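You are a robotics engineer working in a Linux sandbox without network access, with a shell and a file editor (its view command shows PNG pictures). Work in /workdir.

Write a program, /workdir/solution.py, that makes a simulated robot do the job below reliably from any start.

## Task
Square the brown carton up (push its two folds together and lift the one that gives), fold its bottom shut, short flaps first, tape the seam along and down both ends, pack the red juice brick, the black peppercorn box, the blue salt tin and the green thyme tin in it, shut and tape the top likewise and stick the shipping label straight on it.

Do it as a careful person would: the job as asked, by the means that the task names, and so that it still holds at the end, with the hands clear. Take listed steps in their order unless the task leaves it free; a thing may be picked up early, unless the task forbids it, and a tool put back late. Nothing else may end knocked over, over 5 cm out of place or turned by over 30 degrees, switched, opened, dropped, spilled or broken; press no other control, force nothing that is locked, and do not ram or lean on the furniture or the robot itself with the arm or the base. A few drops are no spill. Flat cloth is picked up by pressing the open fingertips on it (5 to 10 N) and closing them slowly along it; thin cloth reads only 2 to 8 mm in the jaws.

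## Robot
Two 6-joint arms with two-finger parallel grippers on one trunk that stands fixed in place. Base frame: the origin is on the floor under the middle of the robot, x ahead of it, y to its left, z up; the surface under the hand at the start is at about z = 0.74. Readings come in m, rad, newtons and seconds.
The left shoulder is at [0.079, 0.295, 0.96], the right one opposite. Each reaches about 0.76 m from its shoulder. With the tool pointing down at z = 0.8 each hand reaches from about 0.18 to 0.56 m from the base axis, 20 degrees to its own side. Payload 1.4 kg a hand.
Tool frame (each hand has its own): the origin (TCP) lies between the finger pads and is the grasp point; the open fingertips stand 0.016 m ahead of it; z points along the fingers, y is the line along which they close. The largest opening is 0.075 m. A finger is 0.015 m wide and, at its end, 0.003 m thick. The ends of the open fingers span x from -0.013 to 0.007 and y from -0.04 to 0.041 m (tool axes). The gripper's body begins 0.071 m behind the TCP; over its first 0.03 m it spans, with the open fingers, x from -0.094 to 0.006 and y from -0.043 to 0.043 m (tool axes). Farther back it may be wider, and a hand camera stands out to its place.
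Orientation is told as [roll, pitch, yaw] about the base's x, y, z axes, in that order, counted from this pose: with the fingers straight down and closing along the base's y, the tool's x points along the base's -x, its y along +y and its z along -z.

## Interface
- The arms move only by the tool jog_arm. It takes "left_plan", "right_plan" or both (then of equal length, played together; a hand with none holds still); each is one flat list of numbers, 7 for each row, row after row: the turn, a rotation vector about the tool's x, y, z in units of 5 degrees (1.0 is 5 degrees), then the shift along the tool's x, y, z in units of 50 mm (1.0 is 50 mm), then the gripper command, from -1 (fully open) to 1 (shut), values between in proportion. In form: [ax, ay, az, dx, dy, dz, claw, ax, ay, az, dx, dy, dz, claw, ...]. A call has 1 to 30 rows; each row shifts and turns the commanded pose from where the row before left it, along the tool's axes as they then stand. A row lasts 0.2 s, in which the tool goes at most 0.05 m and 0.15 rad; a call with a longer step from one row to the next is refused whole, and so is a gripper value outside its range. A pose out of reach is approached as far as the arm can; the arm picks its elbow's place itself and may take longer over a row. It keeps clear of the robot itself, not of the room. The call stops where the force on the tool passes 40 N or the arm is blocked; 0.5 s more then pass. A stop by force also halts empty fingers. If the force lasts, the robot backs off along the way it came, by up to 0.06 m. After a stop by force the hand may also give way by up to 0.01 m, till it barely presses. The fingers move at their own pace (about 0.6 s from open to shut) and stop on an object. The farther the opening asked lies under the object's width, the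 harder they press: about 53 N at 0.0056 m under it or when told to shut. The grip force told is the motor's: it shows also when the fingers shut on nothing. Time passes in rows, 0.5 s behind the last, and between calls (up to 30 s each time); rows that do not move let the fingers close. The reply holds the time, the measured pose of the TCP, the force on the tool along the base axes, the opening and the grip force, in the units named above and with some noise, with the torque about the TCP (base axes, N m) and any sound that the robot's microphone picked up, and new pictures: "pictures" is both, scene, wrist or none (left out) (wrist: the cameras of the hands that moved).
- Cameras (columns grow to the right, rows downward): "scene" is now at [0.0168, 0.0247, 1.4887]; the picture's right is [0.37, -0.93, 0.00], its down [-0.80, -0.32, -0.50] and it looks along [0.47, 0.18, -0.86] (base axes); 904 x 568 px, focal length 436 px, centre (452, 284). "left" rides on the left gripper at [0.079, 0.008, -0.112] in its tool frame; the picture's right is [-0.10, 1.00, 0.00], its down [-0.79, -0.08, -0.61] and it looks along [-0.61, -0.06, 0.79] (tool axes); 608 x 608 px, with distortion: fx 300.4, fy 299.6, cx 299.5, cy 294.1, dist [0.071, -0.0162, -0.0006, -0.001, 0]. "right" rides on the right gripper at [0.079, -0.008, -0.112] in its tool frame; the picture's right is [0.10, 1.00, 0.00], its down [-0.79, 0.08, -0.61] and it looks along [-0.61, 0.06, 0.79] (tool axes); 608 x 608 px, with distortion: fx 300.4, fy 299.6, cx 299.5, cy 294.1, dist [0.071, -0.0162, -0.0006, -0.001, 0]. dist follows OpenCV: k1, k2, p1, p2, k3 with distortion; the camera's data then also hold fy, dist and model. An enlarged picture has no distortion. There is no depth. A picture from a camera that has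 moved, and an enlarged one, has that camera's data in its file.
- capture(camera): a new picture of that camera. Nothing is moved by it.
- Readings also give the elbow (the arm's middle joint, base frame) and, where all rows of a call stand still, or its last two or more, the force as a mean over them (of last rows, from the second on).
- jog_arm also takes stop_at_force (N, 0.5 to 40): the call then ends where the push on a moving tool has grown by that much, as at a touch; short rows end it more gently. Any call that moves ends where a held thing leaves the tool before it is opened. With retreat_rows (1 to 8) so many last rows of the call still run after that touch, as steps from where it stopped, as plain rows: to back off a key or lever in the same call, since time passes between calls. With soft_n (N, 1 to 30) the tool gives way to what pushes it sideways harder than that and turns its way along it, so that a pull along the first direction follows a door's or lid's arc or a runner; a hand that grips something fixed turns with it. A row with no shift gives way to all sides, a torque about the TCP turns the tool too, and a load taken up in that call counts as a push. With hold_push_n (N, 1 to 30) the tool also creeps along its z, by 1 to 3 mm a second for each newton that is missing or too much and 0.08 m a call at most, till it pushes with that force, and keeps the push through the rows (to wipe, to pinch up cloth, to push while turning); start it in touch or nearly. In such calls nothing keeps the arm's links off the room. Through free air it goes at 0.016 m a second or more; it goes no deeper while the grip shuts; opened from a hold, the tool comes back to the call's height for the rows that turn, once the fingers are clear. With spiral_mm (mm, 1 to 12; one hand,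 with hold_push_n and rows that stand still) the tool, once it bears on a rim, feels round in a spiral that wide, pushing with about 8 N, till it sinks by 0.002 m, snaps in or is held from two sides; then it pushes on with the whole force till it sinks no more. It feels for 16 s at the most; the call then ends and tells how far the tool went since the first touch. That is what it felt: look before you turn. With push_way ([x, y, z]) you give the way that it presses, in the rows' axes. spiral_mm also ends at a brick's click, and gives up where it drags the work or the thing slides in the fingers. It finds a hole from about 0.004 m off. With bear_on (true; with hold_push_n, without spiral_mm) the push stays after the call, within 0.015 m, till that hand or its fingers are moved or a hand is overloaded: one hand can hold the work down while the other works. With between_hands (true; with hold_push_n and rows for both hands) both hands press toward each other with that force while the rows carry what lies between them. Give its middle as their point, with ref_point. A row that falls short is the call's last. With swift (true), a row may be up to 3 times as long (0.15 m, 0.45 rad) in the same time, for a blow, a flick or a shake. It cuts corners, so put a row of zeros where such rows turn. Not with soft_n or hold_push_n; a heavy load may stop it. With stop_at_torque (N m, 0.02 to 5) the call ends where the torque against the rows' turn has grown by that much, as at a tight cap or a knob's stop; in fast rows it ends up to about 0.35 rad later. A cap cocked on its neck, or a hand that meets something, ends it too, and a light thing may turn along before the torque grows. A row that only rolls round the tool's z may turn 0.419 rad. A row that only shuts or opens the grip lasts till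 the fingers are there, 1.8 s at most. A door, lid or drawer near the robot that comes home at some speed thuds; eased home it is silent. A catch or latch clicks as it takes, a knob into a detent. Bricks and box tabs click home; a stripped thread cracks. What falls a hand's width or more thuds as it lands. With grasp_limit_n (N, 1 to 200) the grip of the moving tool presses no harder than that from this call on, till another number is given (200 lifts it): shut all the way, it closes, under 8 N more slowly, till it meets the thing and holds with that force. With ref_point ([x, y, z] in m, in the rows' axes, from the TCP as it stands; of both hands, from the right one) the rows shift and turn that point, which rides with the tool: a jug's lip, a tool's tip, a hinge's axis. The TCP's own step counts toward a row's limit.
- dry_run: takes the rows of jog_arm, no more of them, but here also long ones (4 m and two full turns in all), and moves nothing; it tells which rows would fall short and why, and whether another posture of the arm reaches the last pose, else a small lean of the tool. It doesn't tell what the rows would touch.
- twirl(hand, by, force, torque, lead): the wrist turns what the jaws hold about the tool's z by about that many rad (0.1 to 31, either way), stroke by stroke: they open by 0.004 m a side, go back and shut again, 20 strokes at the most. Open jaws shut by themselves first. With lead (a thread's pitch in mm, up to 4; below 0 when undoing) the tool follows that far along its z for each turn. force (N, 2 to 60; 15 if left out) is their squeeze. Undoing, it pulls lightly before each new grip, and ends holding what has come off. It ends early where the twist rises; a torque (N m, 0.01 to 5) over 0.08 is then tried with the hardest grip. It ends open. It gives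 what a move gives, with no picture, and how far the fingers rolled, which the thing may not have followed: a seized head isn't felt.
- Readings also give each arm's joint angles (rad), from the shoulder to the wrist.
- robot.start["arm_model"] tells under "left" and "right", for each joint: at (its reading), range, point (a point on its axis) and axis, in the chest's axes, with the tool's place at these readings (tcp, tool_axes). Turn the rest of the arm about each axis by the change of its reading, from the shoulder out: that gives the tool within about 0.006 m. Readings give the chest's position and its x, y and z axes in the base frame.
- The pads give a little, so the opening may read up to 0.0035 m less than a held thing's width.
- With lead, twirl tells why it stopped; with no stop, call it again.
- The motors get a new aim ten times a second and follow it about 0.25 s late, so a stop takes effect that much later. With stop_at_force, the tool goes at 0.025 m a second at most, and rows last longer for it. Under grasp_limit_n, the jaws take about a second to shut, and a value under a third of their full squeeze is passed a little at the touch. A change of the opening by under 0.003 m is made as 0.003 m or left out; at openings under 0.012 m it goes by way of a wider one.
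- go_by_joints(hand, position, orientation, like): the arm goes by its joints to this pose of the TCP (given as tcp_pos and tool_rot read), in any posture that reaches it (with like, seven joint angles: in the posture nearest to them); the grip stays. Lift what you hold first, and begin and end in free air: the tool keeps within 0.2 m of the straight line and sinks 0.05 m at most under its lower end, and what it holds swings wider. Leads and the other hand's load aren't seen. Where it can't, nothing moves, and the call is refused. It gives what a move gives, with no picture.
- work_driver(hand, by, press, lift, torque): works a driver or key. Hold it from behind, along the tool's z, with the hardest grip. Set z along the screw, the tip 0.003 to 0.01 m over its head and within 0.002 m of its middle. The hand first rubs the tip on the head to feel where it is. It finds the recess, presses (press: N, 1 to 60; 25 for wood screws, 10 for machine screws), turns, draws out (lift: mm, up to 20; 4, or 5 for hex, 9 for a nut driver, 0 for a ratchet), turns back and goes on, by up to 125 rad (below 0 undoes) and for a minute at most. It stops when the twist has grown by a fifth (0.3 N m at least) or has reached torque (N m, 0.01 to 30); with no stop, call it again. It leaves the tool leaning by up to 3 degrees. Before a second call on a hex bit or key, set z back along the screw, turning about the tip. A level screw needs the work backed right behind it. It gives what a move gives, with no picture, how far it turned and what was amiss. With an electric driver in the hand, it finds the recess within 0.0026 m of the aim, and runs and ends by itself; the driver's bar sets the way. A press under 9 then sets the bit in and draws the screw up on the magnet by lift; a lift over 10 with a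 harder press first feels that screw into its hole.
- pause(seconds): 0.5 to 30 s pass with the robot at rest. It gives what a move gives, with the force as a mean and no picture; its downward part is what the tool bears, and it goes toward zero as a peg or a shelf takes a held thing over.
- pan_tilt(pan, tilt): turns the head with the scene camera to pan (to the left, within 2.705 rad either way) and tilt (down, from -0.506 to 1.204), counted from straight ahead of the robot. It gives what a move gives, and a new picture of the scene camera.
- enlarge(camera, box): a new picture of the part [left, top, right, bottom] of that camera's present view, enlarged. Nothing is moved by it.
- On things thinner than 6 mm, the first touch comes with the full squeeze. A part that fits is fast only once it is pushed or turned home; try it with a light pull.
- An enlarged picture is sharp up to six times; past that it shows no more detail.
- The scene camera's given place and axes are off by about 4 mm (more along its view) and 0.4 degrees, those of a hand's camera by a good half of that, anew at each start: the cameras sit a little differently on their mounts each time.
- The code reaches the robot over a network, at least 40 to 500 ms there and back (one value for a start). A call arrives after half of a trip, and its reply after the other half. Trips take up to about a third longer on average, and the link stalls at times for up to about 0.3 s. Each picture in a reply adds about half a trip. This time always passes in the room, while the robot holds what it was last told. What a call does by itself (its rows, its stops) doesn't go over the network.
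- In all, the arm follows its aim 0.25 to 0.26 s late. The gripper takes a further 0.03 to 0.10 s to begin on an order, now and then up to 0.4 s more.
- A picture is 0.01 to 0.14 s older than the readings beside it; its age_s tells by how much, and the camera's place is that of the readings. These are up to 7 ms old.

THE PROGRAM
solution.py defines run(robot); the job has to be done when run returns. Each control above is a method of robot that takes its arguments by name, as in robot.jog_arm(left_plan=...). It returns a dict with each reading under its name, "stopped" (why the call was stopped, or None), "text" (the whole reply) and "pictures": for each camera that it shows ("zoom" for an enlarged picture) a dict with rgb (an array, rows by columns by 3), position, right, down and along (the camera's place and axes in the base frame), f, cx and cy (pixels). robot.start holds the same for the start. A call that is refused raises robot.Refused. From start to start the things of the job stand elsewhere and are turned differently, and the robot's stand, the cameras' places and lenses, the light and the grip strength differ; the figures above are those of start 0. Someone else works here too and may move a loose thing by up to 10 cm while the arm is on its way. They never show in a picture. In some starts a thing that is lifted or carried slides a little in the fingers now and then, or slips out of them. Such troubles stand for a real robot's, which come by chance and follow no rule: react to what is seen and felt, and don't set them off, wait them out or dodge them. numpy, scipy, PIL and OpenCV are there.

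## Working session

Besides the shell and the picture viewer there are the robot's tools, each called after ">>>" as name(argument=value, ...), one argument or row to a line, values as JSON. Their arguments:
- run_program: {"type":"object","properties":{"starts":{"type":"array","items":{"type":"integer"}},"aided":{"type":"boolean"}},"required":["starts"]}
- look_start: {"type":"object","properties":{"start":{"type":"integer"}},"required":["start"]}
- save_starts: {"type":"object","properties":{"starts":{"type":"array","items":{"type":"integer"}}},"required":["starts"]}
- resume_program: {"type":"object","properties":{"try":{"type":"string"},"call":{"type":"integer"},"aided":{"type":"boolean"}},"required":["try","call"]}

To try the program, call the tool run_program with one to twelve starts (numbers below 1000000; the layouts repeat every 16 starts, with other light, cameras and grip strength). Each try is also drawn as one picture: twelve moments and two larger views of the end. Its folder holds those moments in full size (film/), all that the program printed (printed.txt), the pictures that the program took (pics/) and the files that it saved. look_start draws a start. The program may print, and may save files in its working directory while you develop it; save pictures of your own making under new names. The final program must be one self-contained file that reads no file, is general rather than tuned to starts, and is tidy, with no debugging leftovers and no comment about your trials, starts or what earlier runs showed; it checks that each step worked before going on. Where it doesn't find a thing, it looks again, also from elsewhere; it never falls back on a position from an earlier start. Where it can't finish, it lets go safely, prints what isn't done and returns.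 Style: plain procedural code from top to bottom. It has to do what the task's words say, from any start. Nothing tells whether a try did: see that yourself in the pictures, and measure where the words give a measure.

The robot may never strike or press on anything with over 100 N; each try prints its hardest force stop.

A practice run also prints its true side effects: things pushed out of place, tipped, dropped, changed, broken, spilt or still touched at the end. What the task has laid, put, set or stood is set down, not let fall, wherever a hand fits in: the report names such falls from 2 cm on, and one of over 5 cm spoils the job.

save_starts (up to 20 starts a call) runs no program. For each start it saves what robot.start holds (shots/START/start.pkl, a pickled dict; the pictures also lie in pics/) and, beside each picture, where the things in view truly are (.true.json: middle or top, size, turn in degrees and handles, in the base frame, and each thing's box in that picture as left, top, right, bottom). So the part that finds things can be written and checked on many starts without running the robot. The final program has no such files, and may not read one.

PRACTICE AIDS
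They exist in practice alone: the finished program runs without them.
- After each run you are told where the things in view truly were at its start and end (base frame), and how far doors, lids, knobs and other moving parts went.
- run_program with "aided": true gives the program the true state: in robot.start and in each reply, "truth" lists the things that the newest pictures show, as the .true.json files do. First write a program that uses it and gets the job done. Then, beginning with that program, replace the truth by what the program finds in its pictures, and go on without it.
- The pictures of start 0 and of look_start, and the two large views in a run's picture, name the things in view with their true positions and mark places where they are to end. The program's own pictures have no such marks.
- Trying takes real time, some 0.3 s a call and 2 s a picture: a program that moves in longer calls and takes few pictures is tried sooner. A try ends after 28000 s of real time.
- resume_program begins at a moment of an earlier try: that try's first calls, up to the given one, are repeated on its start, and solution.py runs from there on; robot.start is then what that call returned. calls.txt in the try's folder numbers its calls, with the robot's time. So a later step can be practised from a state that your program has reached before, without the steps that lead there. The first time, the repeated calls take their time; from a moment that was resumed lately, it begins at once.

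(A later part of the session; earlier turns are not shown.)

```bash
cd /workdir; wc -l *.py | tail -60
```

```text
    19 body.py
    12 dev.py
    30 dv.py
    22 gun0.py
   234 job1.py
   118 job1_old.py
    36 kin.py
   174 lib0.py
   265 lib1.py
   334 lib2.py
     7 mk.py
    38 mock.py
    13 mont.py
     7 off.py
    48 pack1.py
   147 see1.py
   896 solution.py
    10 t1.py
     7 t2.py
    17 t3.py
    25 t4.py
    35 t5.py
    21 t6.py
    13 t7.py
    12 t8.py
    11 t9.py
    10 tab.py
    83 tape1.py
    37 x1.py
    40 x10.py
     6 x11.py
     7 x12.py
    22 x13.py
    26 x14.py
     7 x15.py
    14 x16.py
    47 x2.py
    11 x3.py
    24 x4.py
    31 x5.py
    22 x6.py
    33 x7.py
    10 x8.py
     7 x9.py
  2988 total
```

```bash
cd /workdir; cat lib2.py
```

```text
import numpy as np, cv2, itertools, pickle, re
from scipy.spatial.transform import Rotation
np.set_printoptions(suppress=True, precision=4, linewidth=200)
HANDS = ('left', 'right')
OTHER = {'left': 'right', 'right': 'left'}
TABLE = 0.74
D = np.pi / 180
S = {}
class Failed(Exception): pass
def V(*a): return np.array(a, float)
X, Y, Z = np.eye(3)
DOWN = np.diag([-1., 1., -1.])
def norm(v): return np.linalg.norm(v, axis=-1)
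def unit(v): return np.asarray(v, float) / norm(v)[..., None]
def expm(w): return cv2.Rodrigues(np.asarray(w, float))[0]
def logm(R): return Rotation.from_matrix(R).as_rotvec()
def rx(a): return expm(X * a)
def ry(a): return expm(Y * a)
def rz(a): return expm(Z * a)
def wrap(a): return (a + np.pi) % (2 * np.pi) - np.pi
def heading(v): return np.arctan2(v[1], v[0])
def level(a): return V(np.cos(a), np.sin(a), 0)
def axes(z, x):
    z = unit(z); x = unit(np.asarray(x, float) - np.dot(x, z) * z)
    return np.column_stack([x, np.cross(z, x), z])
def frame(R, p):
    T = np.eye(4); T[:3, :3] = R; T[:3, 3] = p
    return T
def inv(T): return frame(T[:3, :3].T, -T[:3, :3].T @ T[:3, 3])
def at(T, *p): return np.asarray(p[0] if len(p) == 1 else p, float) @ T[:3, :3].T + T[:3, 3]
def shifted(T, d): return frame(T[:3, :3], T[:3, 3] + d)
def between(a, b, t): return frame(a[:3, :3] @ expm(logm(a[:3, :3].T @ b[:3, :3]) * t), a[:3, 3] + (b[:3, 3] - a[:3, 3]) * t)
# ---- the arms; a pose is the frame of the fingertips
BASE = {'left': V(0.06, 0.3, 0.96), 'right': V(0.06, -0.3, 0.96)}
UPPER, FORE, FORE_BEND, LINK = 0.264, np.hypot(0.245, 0.06), np.arctan2(0.06, 0.245), 0.074
TCP = V(0, 0, -0.016)
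WRIST = V(-0.044, 0, -0.1823)
LOW = V(-2.58, -1.535, 0.035, -1.535, -1.535, -2.059)
HIGH = V(2.58, 2.059, 3.054, 1.535, 1.535, 2.059)
STIFF = V(80, 80, 80, 10, 10, 10)
SAG = 0.12
S['fix'] = {h: np.zeros(24) for h in HANDS}
def dot(a, b): return np.sum(a * b, -1)
def ideal_joints(hand, T):
    T = np.asarray(T); x, z = T[..., :3, 0], T[..., :3, 2]
    w = T[..., :3, 3] + T[..., :3, :3] @ WRIST - BASE[hand]
    turn = np.arctan2(w[..., 1], w[..., 0])
    out = np.stack([np.cos(turn), np.sin(turn), 0 * turn], -1)
    swing = np.arcsin(np.clip(dot(z, np.cross(Z, out)), -1, 1))
    dip = np.arctan2(-z[..., 2], dot(z, out))
    r, h = dot(w, out) - 0.02 - LINK * np.cos(dip), w[..., 2] + LINK * np.sin(dip)
    d = np.hypot(r, h)
    bend = np.arccos(np.clip((d * d - UPPER ** 2 - FORE ** 2) / (2 * UPPER * FORE), -1, 1))
    shoulder = np.arctan2(r, h) - np.arctan2(FORE * np.sin(bend), UPPER + FORE * np.cos(bend))
    x0 = -np.sin(dip)[..., None] * out - np.cos(dip)[..., None] * Z
    q = np.stack([turn, shoulder, bend + FORE_BEND, wrap(dip + np.pi / 2 - shoulder - bend - FORE_BEND), swing, np.arctan2(dot(np.cross(x0, x), z), dot(x0, x))], -1)
    return q, d
def ideal_links(hand, q):
    q = np.asarray(q, float)[..., None]; c, s = np.cos, np.sin
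    out = c(q[..., 0, :]) * X + s(q[..., 0, :]) * Y
    lean = lambda a: s(a) * out + c(a) * Z
    a = q[..., 1, :] + q[..., 2, :]; b = a + q[..., 3, :]
    shoulder = BASE[hand] + 0.02 * out
    elbow = shoulder + UPPER * lean(q[..., 1, :])
    f = elbow + FORE * lean(a - FORE_BEND); w = f + LINK * lean(b)
    z = lean(b) * c(q[..., 4, :]) + np.cross(Z, out) * s(q[..., 4, :]); x0 = lean(b + np.pi / 2)
    x = x0 * c(q[..., 5, :]) + np.cross(z, x0) * s(q[..., 5, :])
    T = np.zeros(q.shape[:-2] + (4, 4)); T[..., 3, 3] = 1
    T[..., :3, :3] = np.stack([x, np.cross(z, x), z], -1); T[..., :3, 3] = w - T[..., :3, :3] @ WRIST
    balls = [shoulder + (elbow - shoulder) * t for t in (0.5, 0.75, 1)] + [f - t * lean(a) for t in (0.22, 0.16, 0.11, 0.055, 0)] + [w - 0.062 * x0, (w + f) / 2 - 0.03 * x0]
    return T, np.stack(balls, -2)
ARM_RADII = V(0.04, 0.04, 0.048, 0.048, 0.042, 0.038, 0.036, 0.04, 0.042, 0.03)
def nudge(x): return frame(expm(x[:3]), x[3:])
def slack(q, fix):
    """How far the joints truly stand from their readings: a fixed part and the sag under the arm's weight."""
    a = q[..., 1] + q[..., 2]; b = a + q[..., 3]
    wrist = 1.1 * np.sin(b); elbow = wrist + 4.4 * np.sin(a - FORE_BEND)
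    load = np.stack([0 * a, elbow + 7.8 * np.sin(q[..., 1]), elbow, wrist, 0.43 * np.cos(b) * np.sin(q[..., 4]), 0 * a], -1)
    return fix[:6] + (SAG + fix[6:12]) * load / STIFF
def seat(hand, fix): return shifted(nudge(fix[12:18]), BASE[hand] - expm(fix[12:15]) @ BASE[hand])
def links(hand, q, fix=None):
    """True poses for joint readings, and the middles of the balls that cover the arm."""
    fix = S['fix'][hand] if fix is None else fix; q = np.asarray(q, float)
    T, arm = ideal_links(hand, q + slack(q, fix)); B = seat(hand, fix)
    return B @ T, at(B, arm)
def fk(hand, q): return links(hand, q)[0]
def ik(hand, T):
    """Joint readings for true poses, and how far (rad) they keep from the arm's limits."""
    q, d = ideal_joints(hand, inv(seat(hand, S['fix'][hand])) @ np.asarray(T)); q = q - slack(q - slack(q, S['fix'][hand]), S['fix'][hand])
    return q, np.minimum(np.minimum(q - LOW, HIGH - q).min(-1), (UPPER + FORE - d) * 10)
FINGER = np.array([(0.002, 0.001, -0.003, 0.003), (-0.008, 0.001, -0.003, 0.003), (0.001, 0.002, -0.016, 0.004), (-0.014, 0.002, -0.016, 0.004), (0, 0.003, -0.031, 0.005), (-0.022, 0.003, -0.031, 0.005),
                   (-0.002, 0.007, -0.051, 0.008), (-0.02, 0.007, -0.051, 0.008), (-0.038, 0.007, -0.051, 0.008), (-0.006, 0.014, -0.076, 0.014), (-0.04, 0.014, -0.076, 0.014), (-0.078, 0.012, -0.079, 0.013)])
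PALM = np.array([(-0.044, 0, -0.182, 0.033), (-0.044, 0, -0.146, 0.031), (0.085, 0, -0.138, 0.02), (0.055, 0, -0.143, 0.013), (0.033, 0, -0.145, 0.012), (0.01, 0, -0.147, 0.012)]
                + [(x, y, -0.103, 0.017) for x in (-0.078, -0.044, -0.01) for y in (-0.028, 0, 0.028)])
def hand_balls(width, held=None):
    one = FINGER + V(0, width / 2, 0, 0)
    return np.vstack([np.stack([one, one * V(1, -1, 1, 1)], 1).reshape(-1, 4), PALM] + ([] if held is None else [held]))
def balls(hand, q, width=None):
    T, arm = links(hand, q)
    b = hand_balls(S['width'][hand] if width is None else width, S['held'][hand])
    return np.concatenate([b[:, :3] @ np.swapaxes(T[..., :3, :3], -1, -2) + T[..., None, :3, 3], arm], -2), np.r_[b[:, 3], ARM_RADII]
def box(T, *size): return T, V(*size) / 2
def box_gap(b, P):
    d = np.abs((P - b[0][..., None, :3, 3]) @ b[0][..., :3, :3]) - b[1]
    return norm(np.maximum(d, 0)) + np.minimum(d.max(-1), 0)
def gap(hand, q, width=None, touch=(), skip=(), tips=16, other=None, carton=None):
    """The least room (m) round the arm. The fingertips may touch the things in touch; those in skip don't count."""
    P, r = balls(hand, q, width); least = np.full(P.shape[:-2], 1.0)
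    for name, boxes in {**S['things'], **({'carton': carton} if carton else {})}.items():
        if name in skip: continue
        k = tips if name in touch else 0
        for b in boxes: least = np.minimum(least, (box_gap(b, P[..., k:, :]) - r[k:]).min(-1))
    if 'arm' not in skip:
        O, o = balls(OTHER[hand], np.reshape([joints(OTHER[hand]), S['aim'][OTHER[hand]]] if other is None else other, (-1, 6))); O, o = O.reshape(-1, 3), np.tile(o, len(O))
        d2 = dot(P, P)[..., None] + dot(O, O) - 2 * P @ O.T
        least = np.minimum(least, (np.sqrt(np.maximum(d2, 0)) - r[:, None] - o).min((-1, -2)) - 0.005)
    n = len(r) - len(ARM_RADII)
    own = norm(P[..., :n, None, :] - np.concatenate([P[..., n:n + 3, :], np.broadcast_to(BASE[hand], P[..., :1, :].shape)], -2)[..., None, :, :]) - r[:n, None] - 0.05
    return np.minimum(least, own.min((-1, -2)))
def jacobian(hand, q, point=V(0, 0, 0)):
    T = fk(hand, q + 1e-4 * np.vstack([np.zeros(6), np.eye(6)]))
    p = T[:, :3, 3] + T[:, :3, :3] @ point
    return np.hstack([p[1:] - p[0], logm(T[1:, :3, :3] @ T[0, :3, :3].T)]).T / 1e-4
def give(hand, q, force, point=V(0, 0, 0)):
    """How far the soft joints yield while the hand pushes with this force."""
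    return jacobian(hand, q, point)[:3].T @ force / STIFF
def droop(hand, Q):
    """How far the joints yield under what the hand holds."""
    return np.array([give(hand, q, *S['load'][hand]) if S['load'][hand] else 0 * q for q in Q])
def felt(hand, point=V(0, 0, 0)):
    q = joints(hand)
    return np.linalg.lstsq(jacobian(hand, q, point)[:3].T / STIFF[:, None], S['aim'][hand] - q, rcond=None)[0]
# ---- calls
LOG = []
def P(*a):
    if not LOG: LOG.append(open('log.txt', 'w'))
    print(*a, file=LOG[0], flush=True)
def reading(hand):
    r = S['last']; R = Rotation.from_euler('xyz', r[hand + '_tool_rot']).as_matrix() @ DOWN
    return frame(R, r[hand + '_tcp_pos'] - R @ TCP)
def pose(hand): return fk(hand, joints(hand))
def tip(hand): return pose(hand)[:3, 3]
def joints(hand): return ideal_joints(hand, reading(hand))[0]
def opening(hand): return S['last'][hand + '_opening']
def begin(robot):
    S.update(robot=robot, last=robot.start, n=0, heard='', adrift=set(), held={h: None for h in HANDS}, load={h: None for h in HANDS}, rng=np.random.default_rng(0))
    S['aim'], S['sent'] = [{h: joints(h) for h in HANDS} for _ in range(2)]
    S['width'] = {h: min(opening(h), 0.075) for h in HANDS}
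    S['things'] = {'table': [box(frame(np.eye(3), (0.5, 0, TABLE - 0.1)), 3, 3, 0.2)], 'plate': [box(frame(np.eye(3), (0, 0, 0.87)), 0.314, 0.82, 0.05)],
                   'mast': [box(frame(np.eye(3), (-0.04, 0, 1.25)), 0.08, 0.08, 0.7)]}
def call(name, **kw):
    r = getattr(S['robot'], name)(**kw); S['n'] += 1
    if 'left_tcp_pos' in r: S['last'] = r
    S['heard'] += ' '.join(re.findall('heard:(.*)', r['text']))
    truth()
    return r
def note(hand, sent): S['sent'][hand] = sent; S['aim'][hand] = sent - droop(hand, [sent - droop(hand, [sent])[0]])[0]
def play(ways, speed=0.24, widths=None, rest=0, **kw):
    """Send the arms' aims through lists of joint angles of equal length."""
    S['width'].update(widths or {})
    ways = {h: np.vstack([S['sent'][h], np.clip(w + droop(h, w), LOW + V(0, 0, 0.4, 0, 0, 0) + 0.02, HIGH - 0.02)]) for h, w in ways.items()}
    n = len(next(iter(ways.values()))); fine = np.linspace(0, n - 1, 8 * n - 7)
    along = lambda w, t: np.stack([np.interp(t, np.arange(n), c) for c in w.T], -1)
    cost = np.full(len(fine) - 1, 1e-6)
    for h, w in ways.items():
        Q = along(w, fine); T = fk(h, Q)
        turn = norm(logm(np.swapaxes(T[:-1, :3, :3], 1, 2) @ T[1:, :3, :3]))
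        cost = np.max([cost, norm(np.diff(T[:, :3, 3] + T[:, :3, :3] @ TCP, axis=0)) / 0.2 / speed, turn / min(0.14, speed * 1.2), np.abs(np.diff(Q, axis=0)).max(1) / 0.2], 0)
    total = np.r_[0, np.cumsum(cost)]
    times = np.r_[np.interp(np.linspace(0, total[-1], int(np.ceil(total[-1] * 1.03)) + 1), total, fine), [n - 1] * rest]
    ways = {h: along(w, times) for h, w in ways.items()}
    for i in range(0, len(times) - 1, 30):
        plans = {}
        for h, w in ways.items():
            T = ideal_links(h, w[i:i + 31])[0] @ frame(np.eye(3), TCP); step = np.linalg.inv(T[:-1]) @ T[1:]
            claw = np.full(len(step), np.clip(1 - S['width'][h] / 0.0375, -1, 1))
            plans[h + '_plan'] = np.column_stack([logm(step[:, :3, :3]) / (5 * D), step[:, :3, 3] / 0.05, claw]).ravel().tolist()
        r = call('jog_arm', **plans, **kw)
        for h, w in ways.items(): note(h, w[i:i + 31][-1])
        extra = [l for l in r['text'].split('\n') if not l.startswith(('t:', 'left_', 'right_', 'chest', 'head', 'stops so far', 'left joints', 'right joints'))]
        P('#%d t=%.1f' % (S['n'], r['t']), ' | '.join('%s p=%s F=%s o=%.4f' % (h[0], tip(h), np.round(felt(h), 1), opening(h)) for h in ways), *extra)
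        if r['stopped'] or 'out of reach' in r['text']:
            P('!!', r['stopped'])
            bearing = {h: [S['aim'][h]] for h in HANDS if h not in ways and norm(felt(h)) > 3}
            for h in HANDS if r['stopped'] else ways: note(h, joints(h)); S['adrift'].add(h)
            P('   ft', *[S['last'][h + '_ft_force'] for h in HANDS])  # dev
            if 'left the tool' in r['text'] and all(S['held'][h] is None for h in ways):
                row = min(i + int(re.search(r'row (\d+)', r['stopped'])[1]), len(times) - 1)
                if bearing: play(bearing)
                return play({h: w[row:] for h, w in ways.items()}, speed, **kw)
            raise Failed(r['stopped'] or 'out of reach')
    return r
def line(hand, poses, start=None, step=0.012):
    """Joint angles along straight lines through the poses."""
    way, a = [], fk(hand, S['aim'][hand]) if start is None else start
    for b in poses:
        n = int(max(norm(b[:3, 3] - a[:3, 3]) / step, norm(logm(a[:3, :3].T @ b[:3, :3])) / 0.08)) + 1
        way += [between(a, b, (k + 1) / n) for k in range(n)]; a = b
    q, m = ik(hand, way)
    if m.min() < 0: P('UNREACHABLE', hand, q[m.argmin()], m.min())
    return q
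def go(hand, *poses, speed=0.1, width=None, **kw):
    return play({hand: line(hand, poses)}, speed, None if width is None else {hand: width}, **kw)
def jaws(hand, width, **kw): return play({hand: [S['aim'][hand]]}, widths={hand: width}, **kw)
def bear(hand, T, force=0 * Z, point=0 * Z):
    """The aims with which the hand stands at these poses while it pushes with these forces."""
    q = ik(hand, np.reshape(T, (-1, 4, 4)))[0]
    return [a + give(hand, a, f, point) for a, f in zip(q, np.broadcast_to(force, (len(q), 3)))]
def push(hand, T, force, speed=0.06, point=0 * Z, **kw): return play({hand: bear(hand, T, force, point)}, speed, **kw)
def servo(hand, T, times=2, speed=0.06, limit=15):
    """Go to a pose, making up for what the joints lag, with no more than this force."""
    goal = ik(hand, T)[0]; off = S['aim'][hand] - joints(hand)
    for i in range(times):
        if i: off = S['aim'][hand] - goal + 0.9 * (goal - joints(hand))
        force = norm(np.linalg.lstsq(jacobian(hand, goal)[:3].T / STIFF[:, None], off, rcond=None)[0])
        play({hand: [goal + off * min(1, limit / (force + 1e-9))]}, speed)
def route(hand, a, b, room=0.025, **kw):
    """A free way through joint space from a to b; near its ends it may be as tight as they are."""
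    ends = gap(hand, np.array([a, b]), **kw); rng = S['rng']
    def free(u, v):
        Q = np.linspace(u, v, int(np.abs(u - v).max() / 0.04) + 2)
        need = np.minimum(room, np.minimum(ends[0] - 0.002 + 0.05 * norm(Q - a), ends[1] - 0.002 + 0.05 * norm(Q - b)))
        return (gap(hand, Q, **kw) >= need).all()
    if free(a, b): return [b]
    trees = [[(a, None)], [(b, None)]]
    def trace(node): return [] if node is None else trace(node[1]) + [node[0]]
    for k in range(3000):
        one, two = trees[k % 2], trees[1 - k % 2]
        goal = np.clip(a + (b - a) * rng.random() + rng.normal(size=6) * rng.choice([0.2, 0.5, 1.0]) + V(0, -0.2, 0, 0, 0, 0), LOW + V(0.1, 0.8, 0.7, 0.1, 0.3, 0.1), HIGH - V(0.1, 0.1, 0.3, 0.1, 0.3, 0.1))
        near = min(one, key=lambda n: norm(n[0] - goal)); q = near[0] + (goal - near[0]) * min(1, 0.5 / norm(goal - near[0]))
        if not free(near[0], q): continue
        one.append((q, near)); meet = min(two, key=lambda n: norm(n[0] - q))
        if free(q, meet[0]):
            way = trace(one[-1]) + trace(meet)[::-1]; way = way[::-1] if k % 2 else way
            for _ in range(30):
                way = [p for u, v in zip(way, way[1:]) for p in ([u, (u + v) / 2] if len(way) < 6 else [u])] + [b]
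                i, j = sorted(rng.choice(len(way), 2, replace=False))
                if j > i + 1 and free(way[i], way[j]): way = way[:i + 1] + way[j:]
            return way[1:]
    raise Failed('no free way for the %s hand' % hand)
def travel(hand, goal, width=None, speed=0.24, **kw):
    q = ik(hand, goal)[0] if np.ndim(goal) == 2 else goal
    wide = max(S['width'][hand], width or 0) if width is None or norm(q - S['aim'][hand]) < 0.8 else width
    play({hand: route(hand, S['aim'][hand], q, width=wide, **kw)}, speed, None if width is None else {hand: width})
    if hand in S['adrift']:
        T = ideal_links(hand, S['sent'][hand])[0]; S['adrift'].remove(hand)
        r = call('go_by_joints', hand=hand, position=at(T, TCP).tolist(), orientation=Rotation.from_matrix(T[:3, :3] @ DOWN).as_euler('xyz').tolist())
        P('sync', hand, np.round(felt(hand), 1), r['t'], r['text'][:150])  # dev
def ways(make, *ranges):
    """The lists of poses that make gives for all settings, and a small price for those that come later in their ranges."""
    index = list(itertools.product(*[range(len(r)) for r in ranges]))
    WHICH.append([[r[i] for r, i in zip(ranges, k)] for k in index])  # dev
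    return np.array([make(*[r[i] for r, i in zip(ranges, k)]) for k in index]), np.sum(index, 1) * 3e-4, WHICH[-1]
def pick(hand, T, options, enough=0.02, **kw):
    """The best of these ways, laid into the frame T, and its room and reach as a share of enough."""
    poses = T @ options[0]; q, m = ik(hand, poses)
    score = np.minimum(m.min(1) * 0.1, (1.5 - np.abs(np.diff(q, axis=1)).max((1, 2), initial=0)) * 0.1); ok = score > 0
    if ok.any(): score[ok] = np.minimum(score[ok], gap(hand, q[ok], **kw).min(1))
    score = np.minimum(score, enough) - ~ok; k = (score - options[1]).argmax()
    if not S.get('quiet'): P('  chose', hand, options[2][k], round(score[k], 4), why(hand, poses[k], enough, **kw))  # dev
    return poses[k], score[k] / enough
def tool(lean, toward, camera, *p):
    """A pose with the fingers tilted from straight down toward a heading, and the camera so far round from that heading, in degrees."""
    return frame(aim_axes(lean * D, toward * D, (toward + camera) * D), p[0] if len(p) == 1 else p)
def place(x, y, turn): return frame(rz(turn), V(x, y, TABLE))
GRID = np.array(list(itertools.product(np.linspace(-1, 1, 7), np.linspace(-1, 1, 5), [0])))
def clearance(boxes, skip=()):
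    """The least room between these boards and the other things."""
    P = np.vstack([at(T, GRID * half) for T, half in boxes])
    return min(box_gap(b, P).min() for name, others in S['things'].items() if name not in ('table', 'carton', *skip) for b in others)
def inside(P):
    """How far these points keep from the table's edges."""
    return (S['top'][1][:2] - np.abs(at(inv(S['top'][0]), P)[..., :2])).min()
def search(rate, choices, prices):
    """The choice with the best rating less its price; a rating is 1 at most."""
    best = -np.inf, None; S['quiet'] = True
    for k in np.argsort(prices):
        if 1 - prices[k] <= best[0]: break
        worst = 1
        for r in rate(choices[k]):
            worst = min(worst, r)
            if worst - prices[k] <= best[0]: break
        else: best = worst - prices[k], choices[k], worst
    S['quiet'] = False; P('  search', np.round(best[2], 2), 'price %.2f' % (best[2] - best[0]))
    return best[1:]
def aim_axes(lean, toward, camera):
    """Fingers tilted by lean from straight down toward a heading, with the camera on the side of another heading."""
    return expm(level(toward - np.pi / 2) * lean) @ rz(camera + np.pi) @ DOWN
PARK = V(0, -0.35, 1.5, 1.25, 0, 0)
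def project(pic, Pt):
    Pt = np.asarray(Pt, float) - pic['position']
    z = Pt @ pic['along']; x = Pt @ pic['right'] / z; y = Pt @ pic['down'] / z
    if 'dist' in pic:
        k1, k2, p1, p2, k3 = pic['dist']; r2 = x * x + y * y; g = 1 + k1 * r2 + k2 * r2 * r2
        x, y = x * g + 2 * p1 * x * y + p2 * (r2 + 2 * x * x), y * g + p1 * (r2 + 2 * y * y) + 2 * p2 * x * y
    return np.stack([pic['cx'] + pic['f'] * x, pic['cy'] + pic.get('fy', pic['f']) * y], -1)
# ---- practice only
WHICH = []
def why(hand, poses, enough, skip=(), force=None, **kw):
    q, m = ik(hand, np.array(poses)); names = list(S['things']) + ['arm']; out = {'reach': (round(m.min(), 2), int(m.argmin()), np.round(q[m.argmin()], 1).tolist())} if m.min() < enough * 10 else {}
    for n in names + ['self']:
        g = gap(hand, q, skip=[k for k in names if k != n or k in skip], **kw)
        if g.min() < enough: out[n] = (round(g.min(), 3), int(g.argmin()))
    return str(out).replace('np.float64', '')
TR = {}
def truth():
    T = {t['name'].replace('brown carton ', ''): t for t in S['last'].get('truth', [])}; TR.update(T)
    return T
def show(tag=''):
    T = truth(); c = T.get('brown carton')
    P('   T', tag, (c['centre'], c['yaw'], c['tilt']) if c else None, ' '.join('%s:%.0f' % (''.join(w[0] for w in n.split()), t['now']) for n, t in sorted(T.items()) if abs(t.get('now', 0)) > 2 and n not in ('back wall',)))
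def snap(tag=''):
    r = call('capture', camera='scene'); show(tag); return r
def zoom(camera, point, half=100):
    r = call('capture', camera=camera); u = project(r['pictures'][camera], point); h, w = r['pictures'][camera]['rgb'].shape[:2]
    u = np.clip(u, half, (w - half, h - half))
    return call('enlarge', camera=camera, box=[int(u[0] - half), int(u[1] - half), int(u[0] + half), int(u[1] + half)])
def true_frame(name): return frame(rz(TR[name]['yaw'] * D), TR[name]['centre'])
def true_things():
    truth()
    for n, t in TR.items():
        if 'size' in t and 'centre' in t and n not in ('brown carton', 'shipping label'): S['things'][n] = [box(true_frame(n), *t['size'])]
    if 'red tape gun' in TR:
        G = true_frame('red tape gun')
        S['things']['red tape gun'] = [box(G @ frame(np.eye(3), c), *s) for c, s in (((0.0345, 0.0075, 0), (0.11, 0.11, 0.058)), ((0.12, -0.03, 0), (0.07, 0.065, 0.058)), ((-0.09, -0.017, 0), (0.13, 0.024, 0.034)))]
MARKS = {}
def mark(name):
    MARKS[name] = pickle.dumps(({k: v for k, v in S.items() if k not in ('robot', 'last')}, TR)); P('MARK', name, S['n'])
    pickle.dump(MARKS, open('marks.pkl', 'wb'))
def restore():
    import base64, zlib
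    if 'STATE' not in globals(): return None
    s, t = pickle.loads(zlib.decompress(base64.b64decode(STATE[1]))); S.update(s); TR.update(t); S['sent'] = s.get('sent', dict(s['aim']))
    return STATE[0]
```

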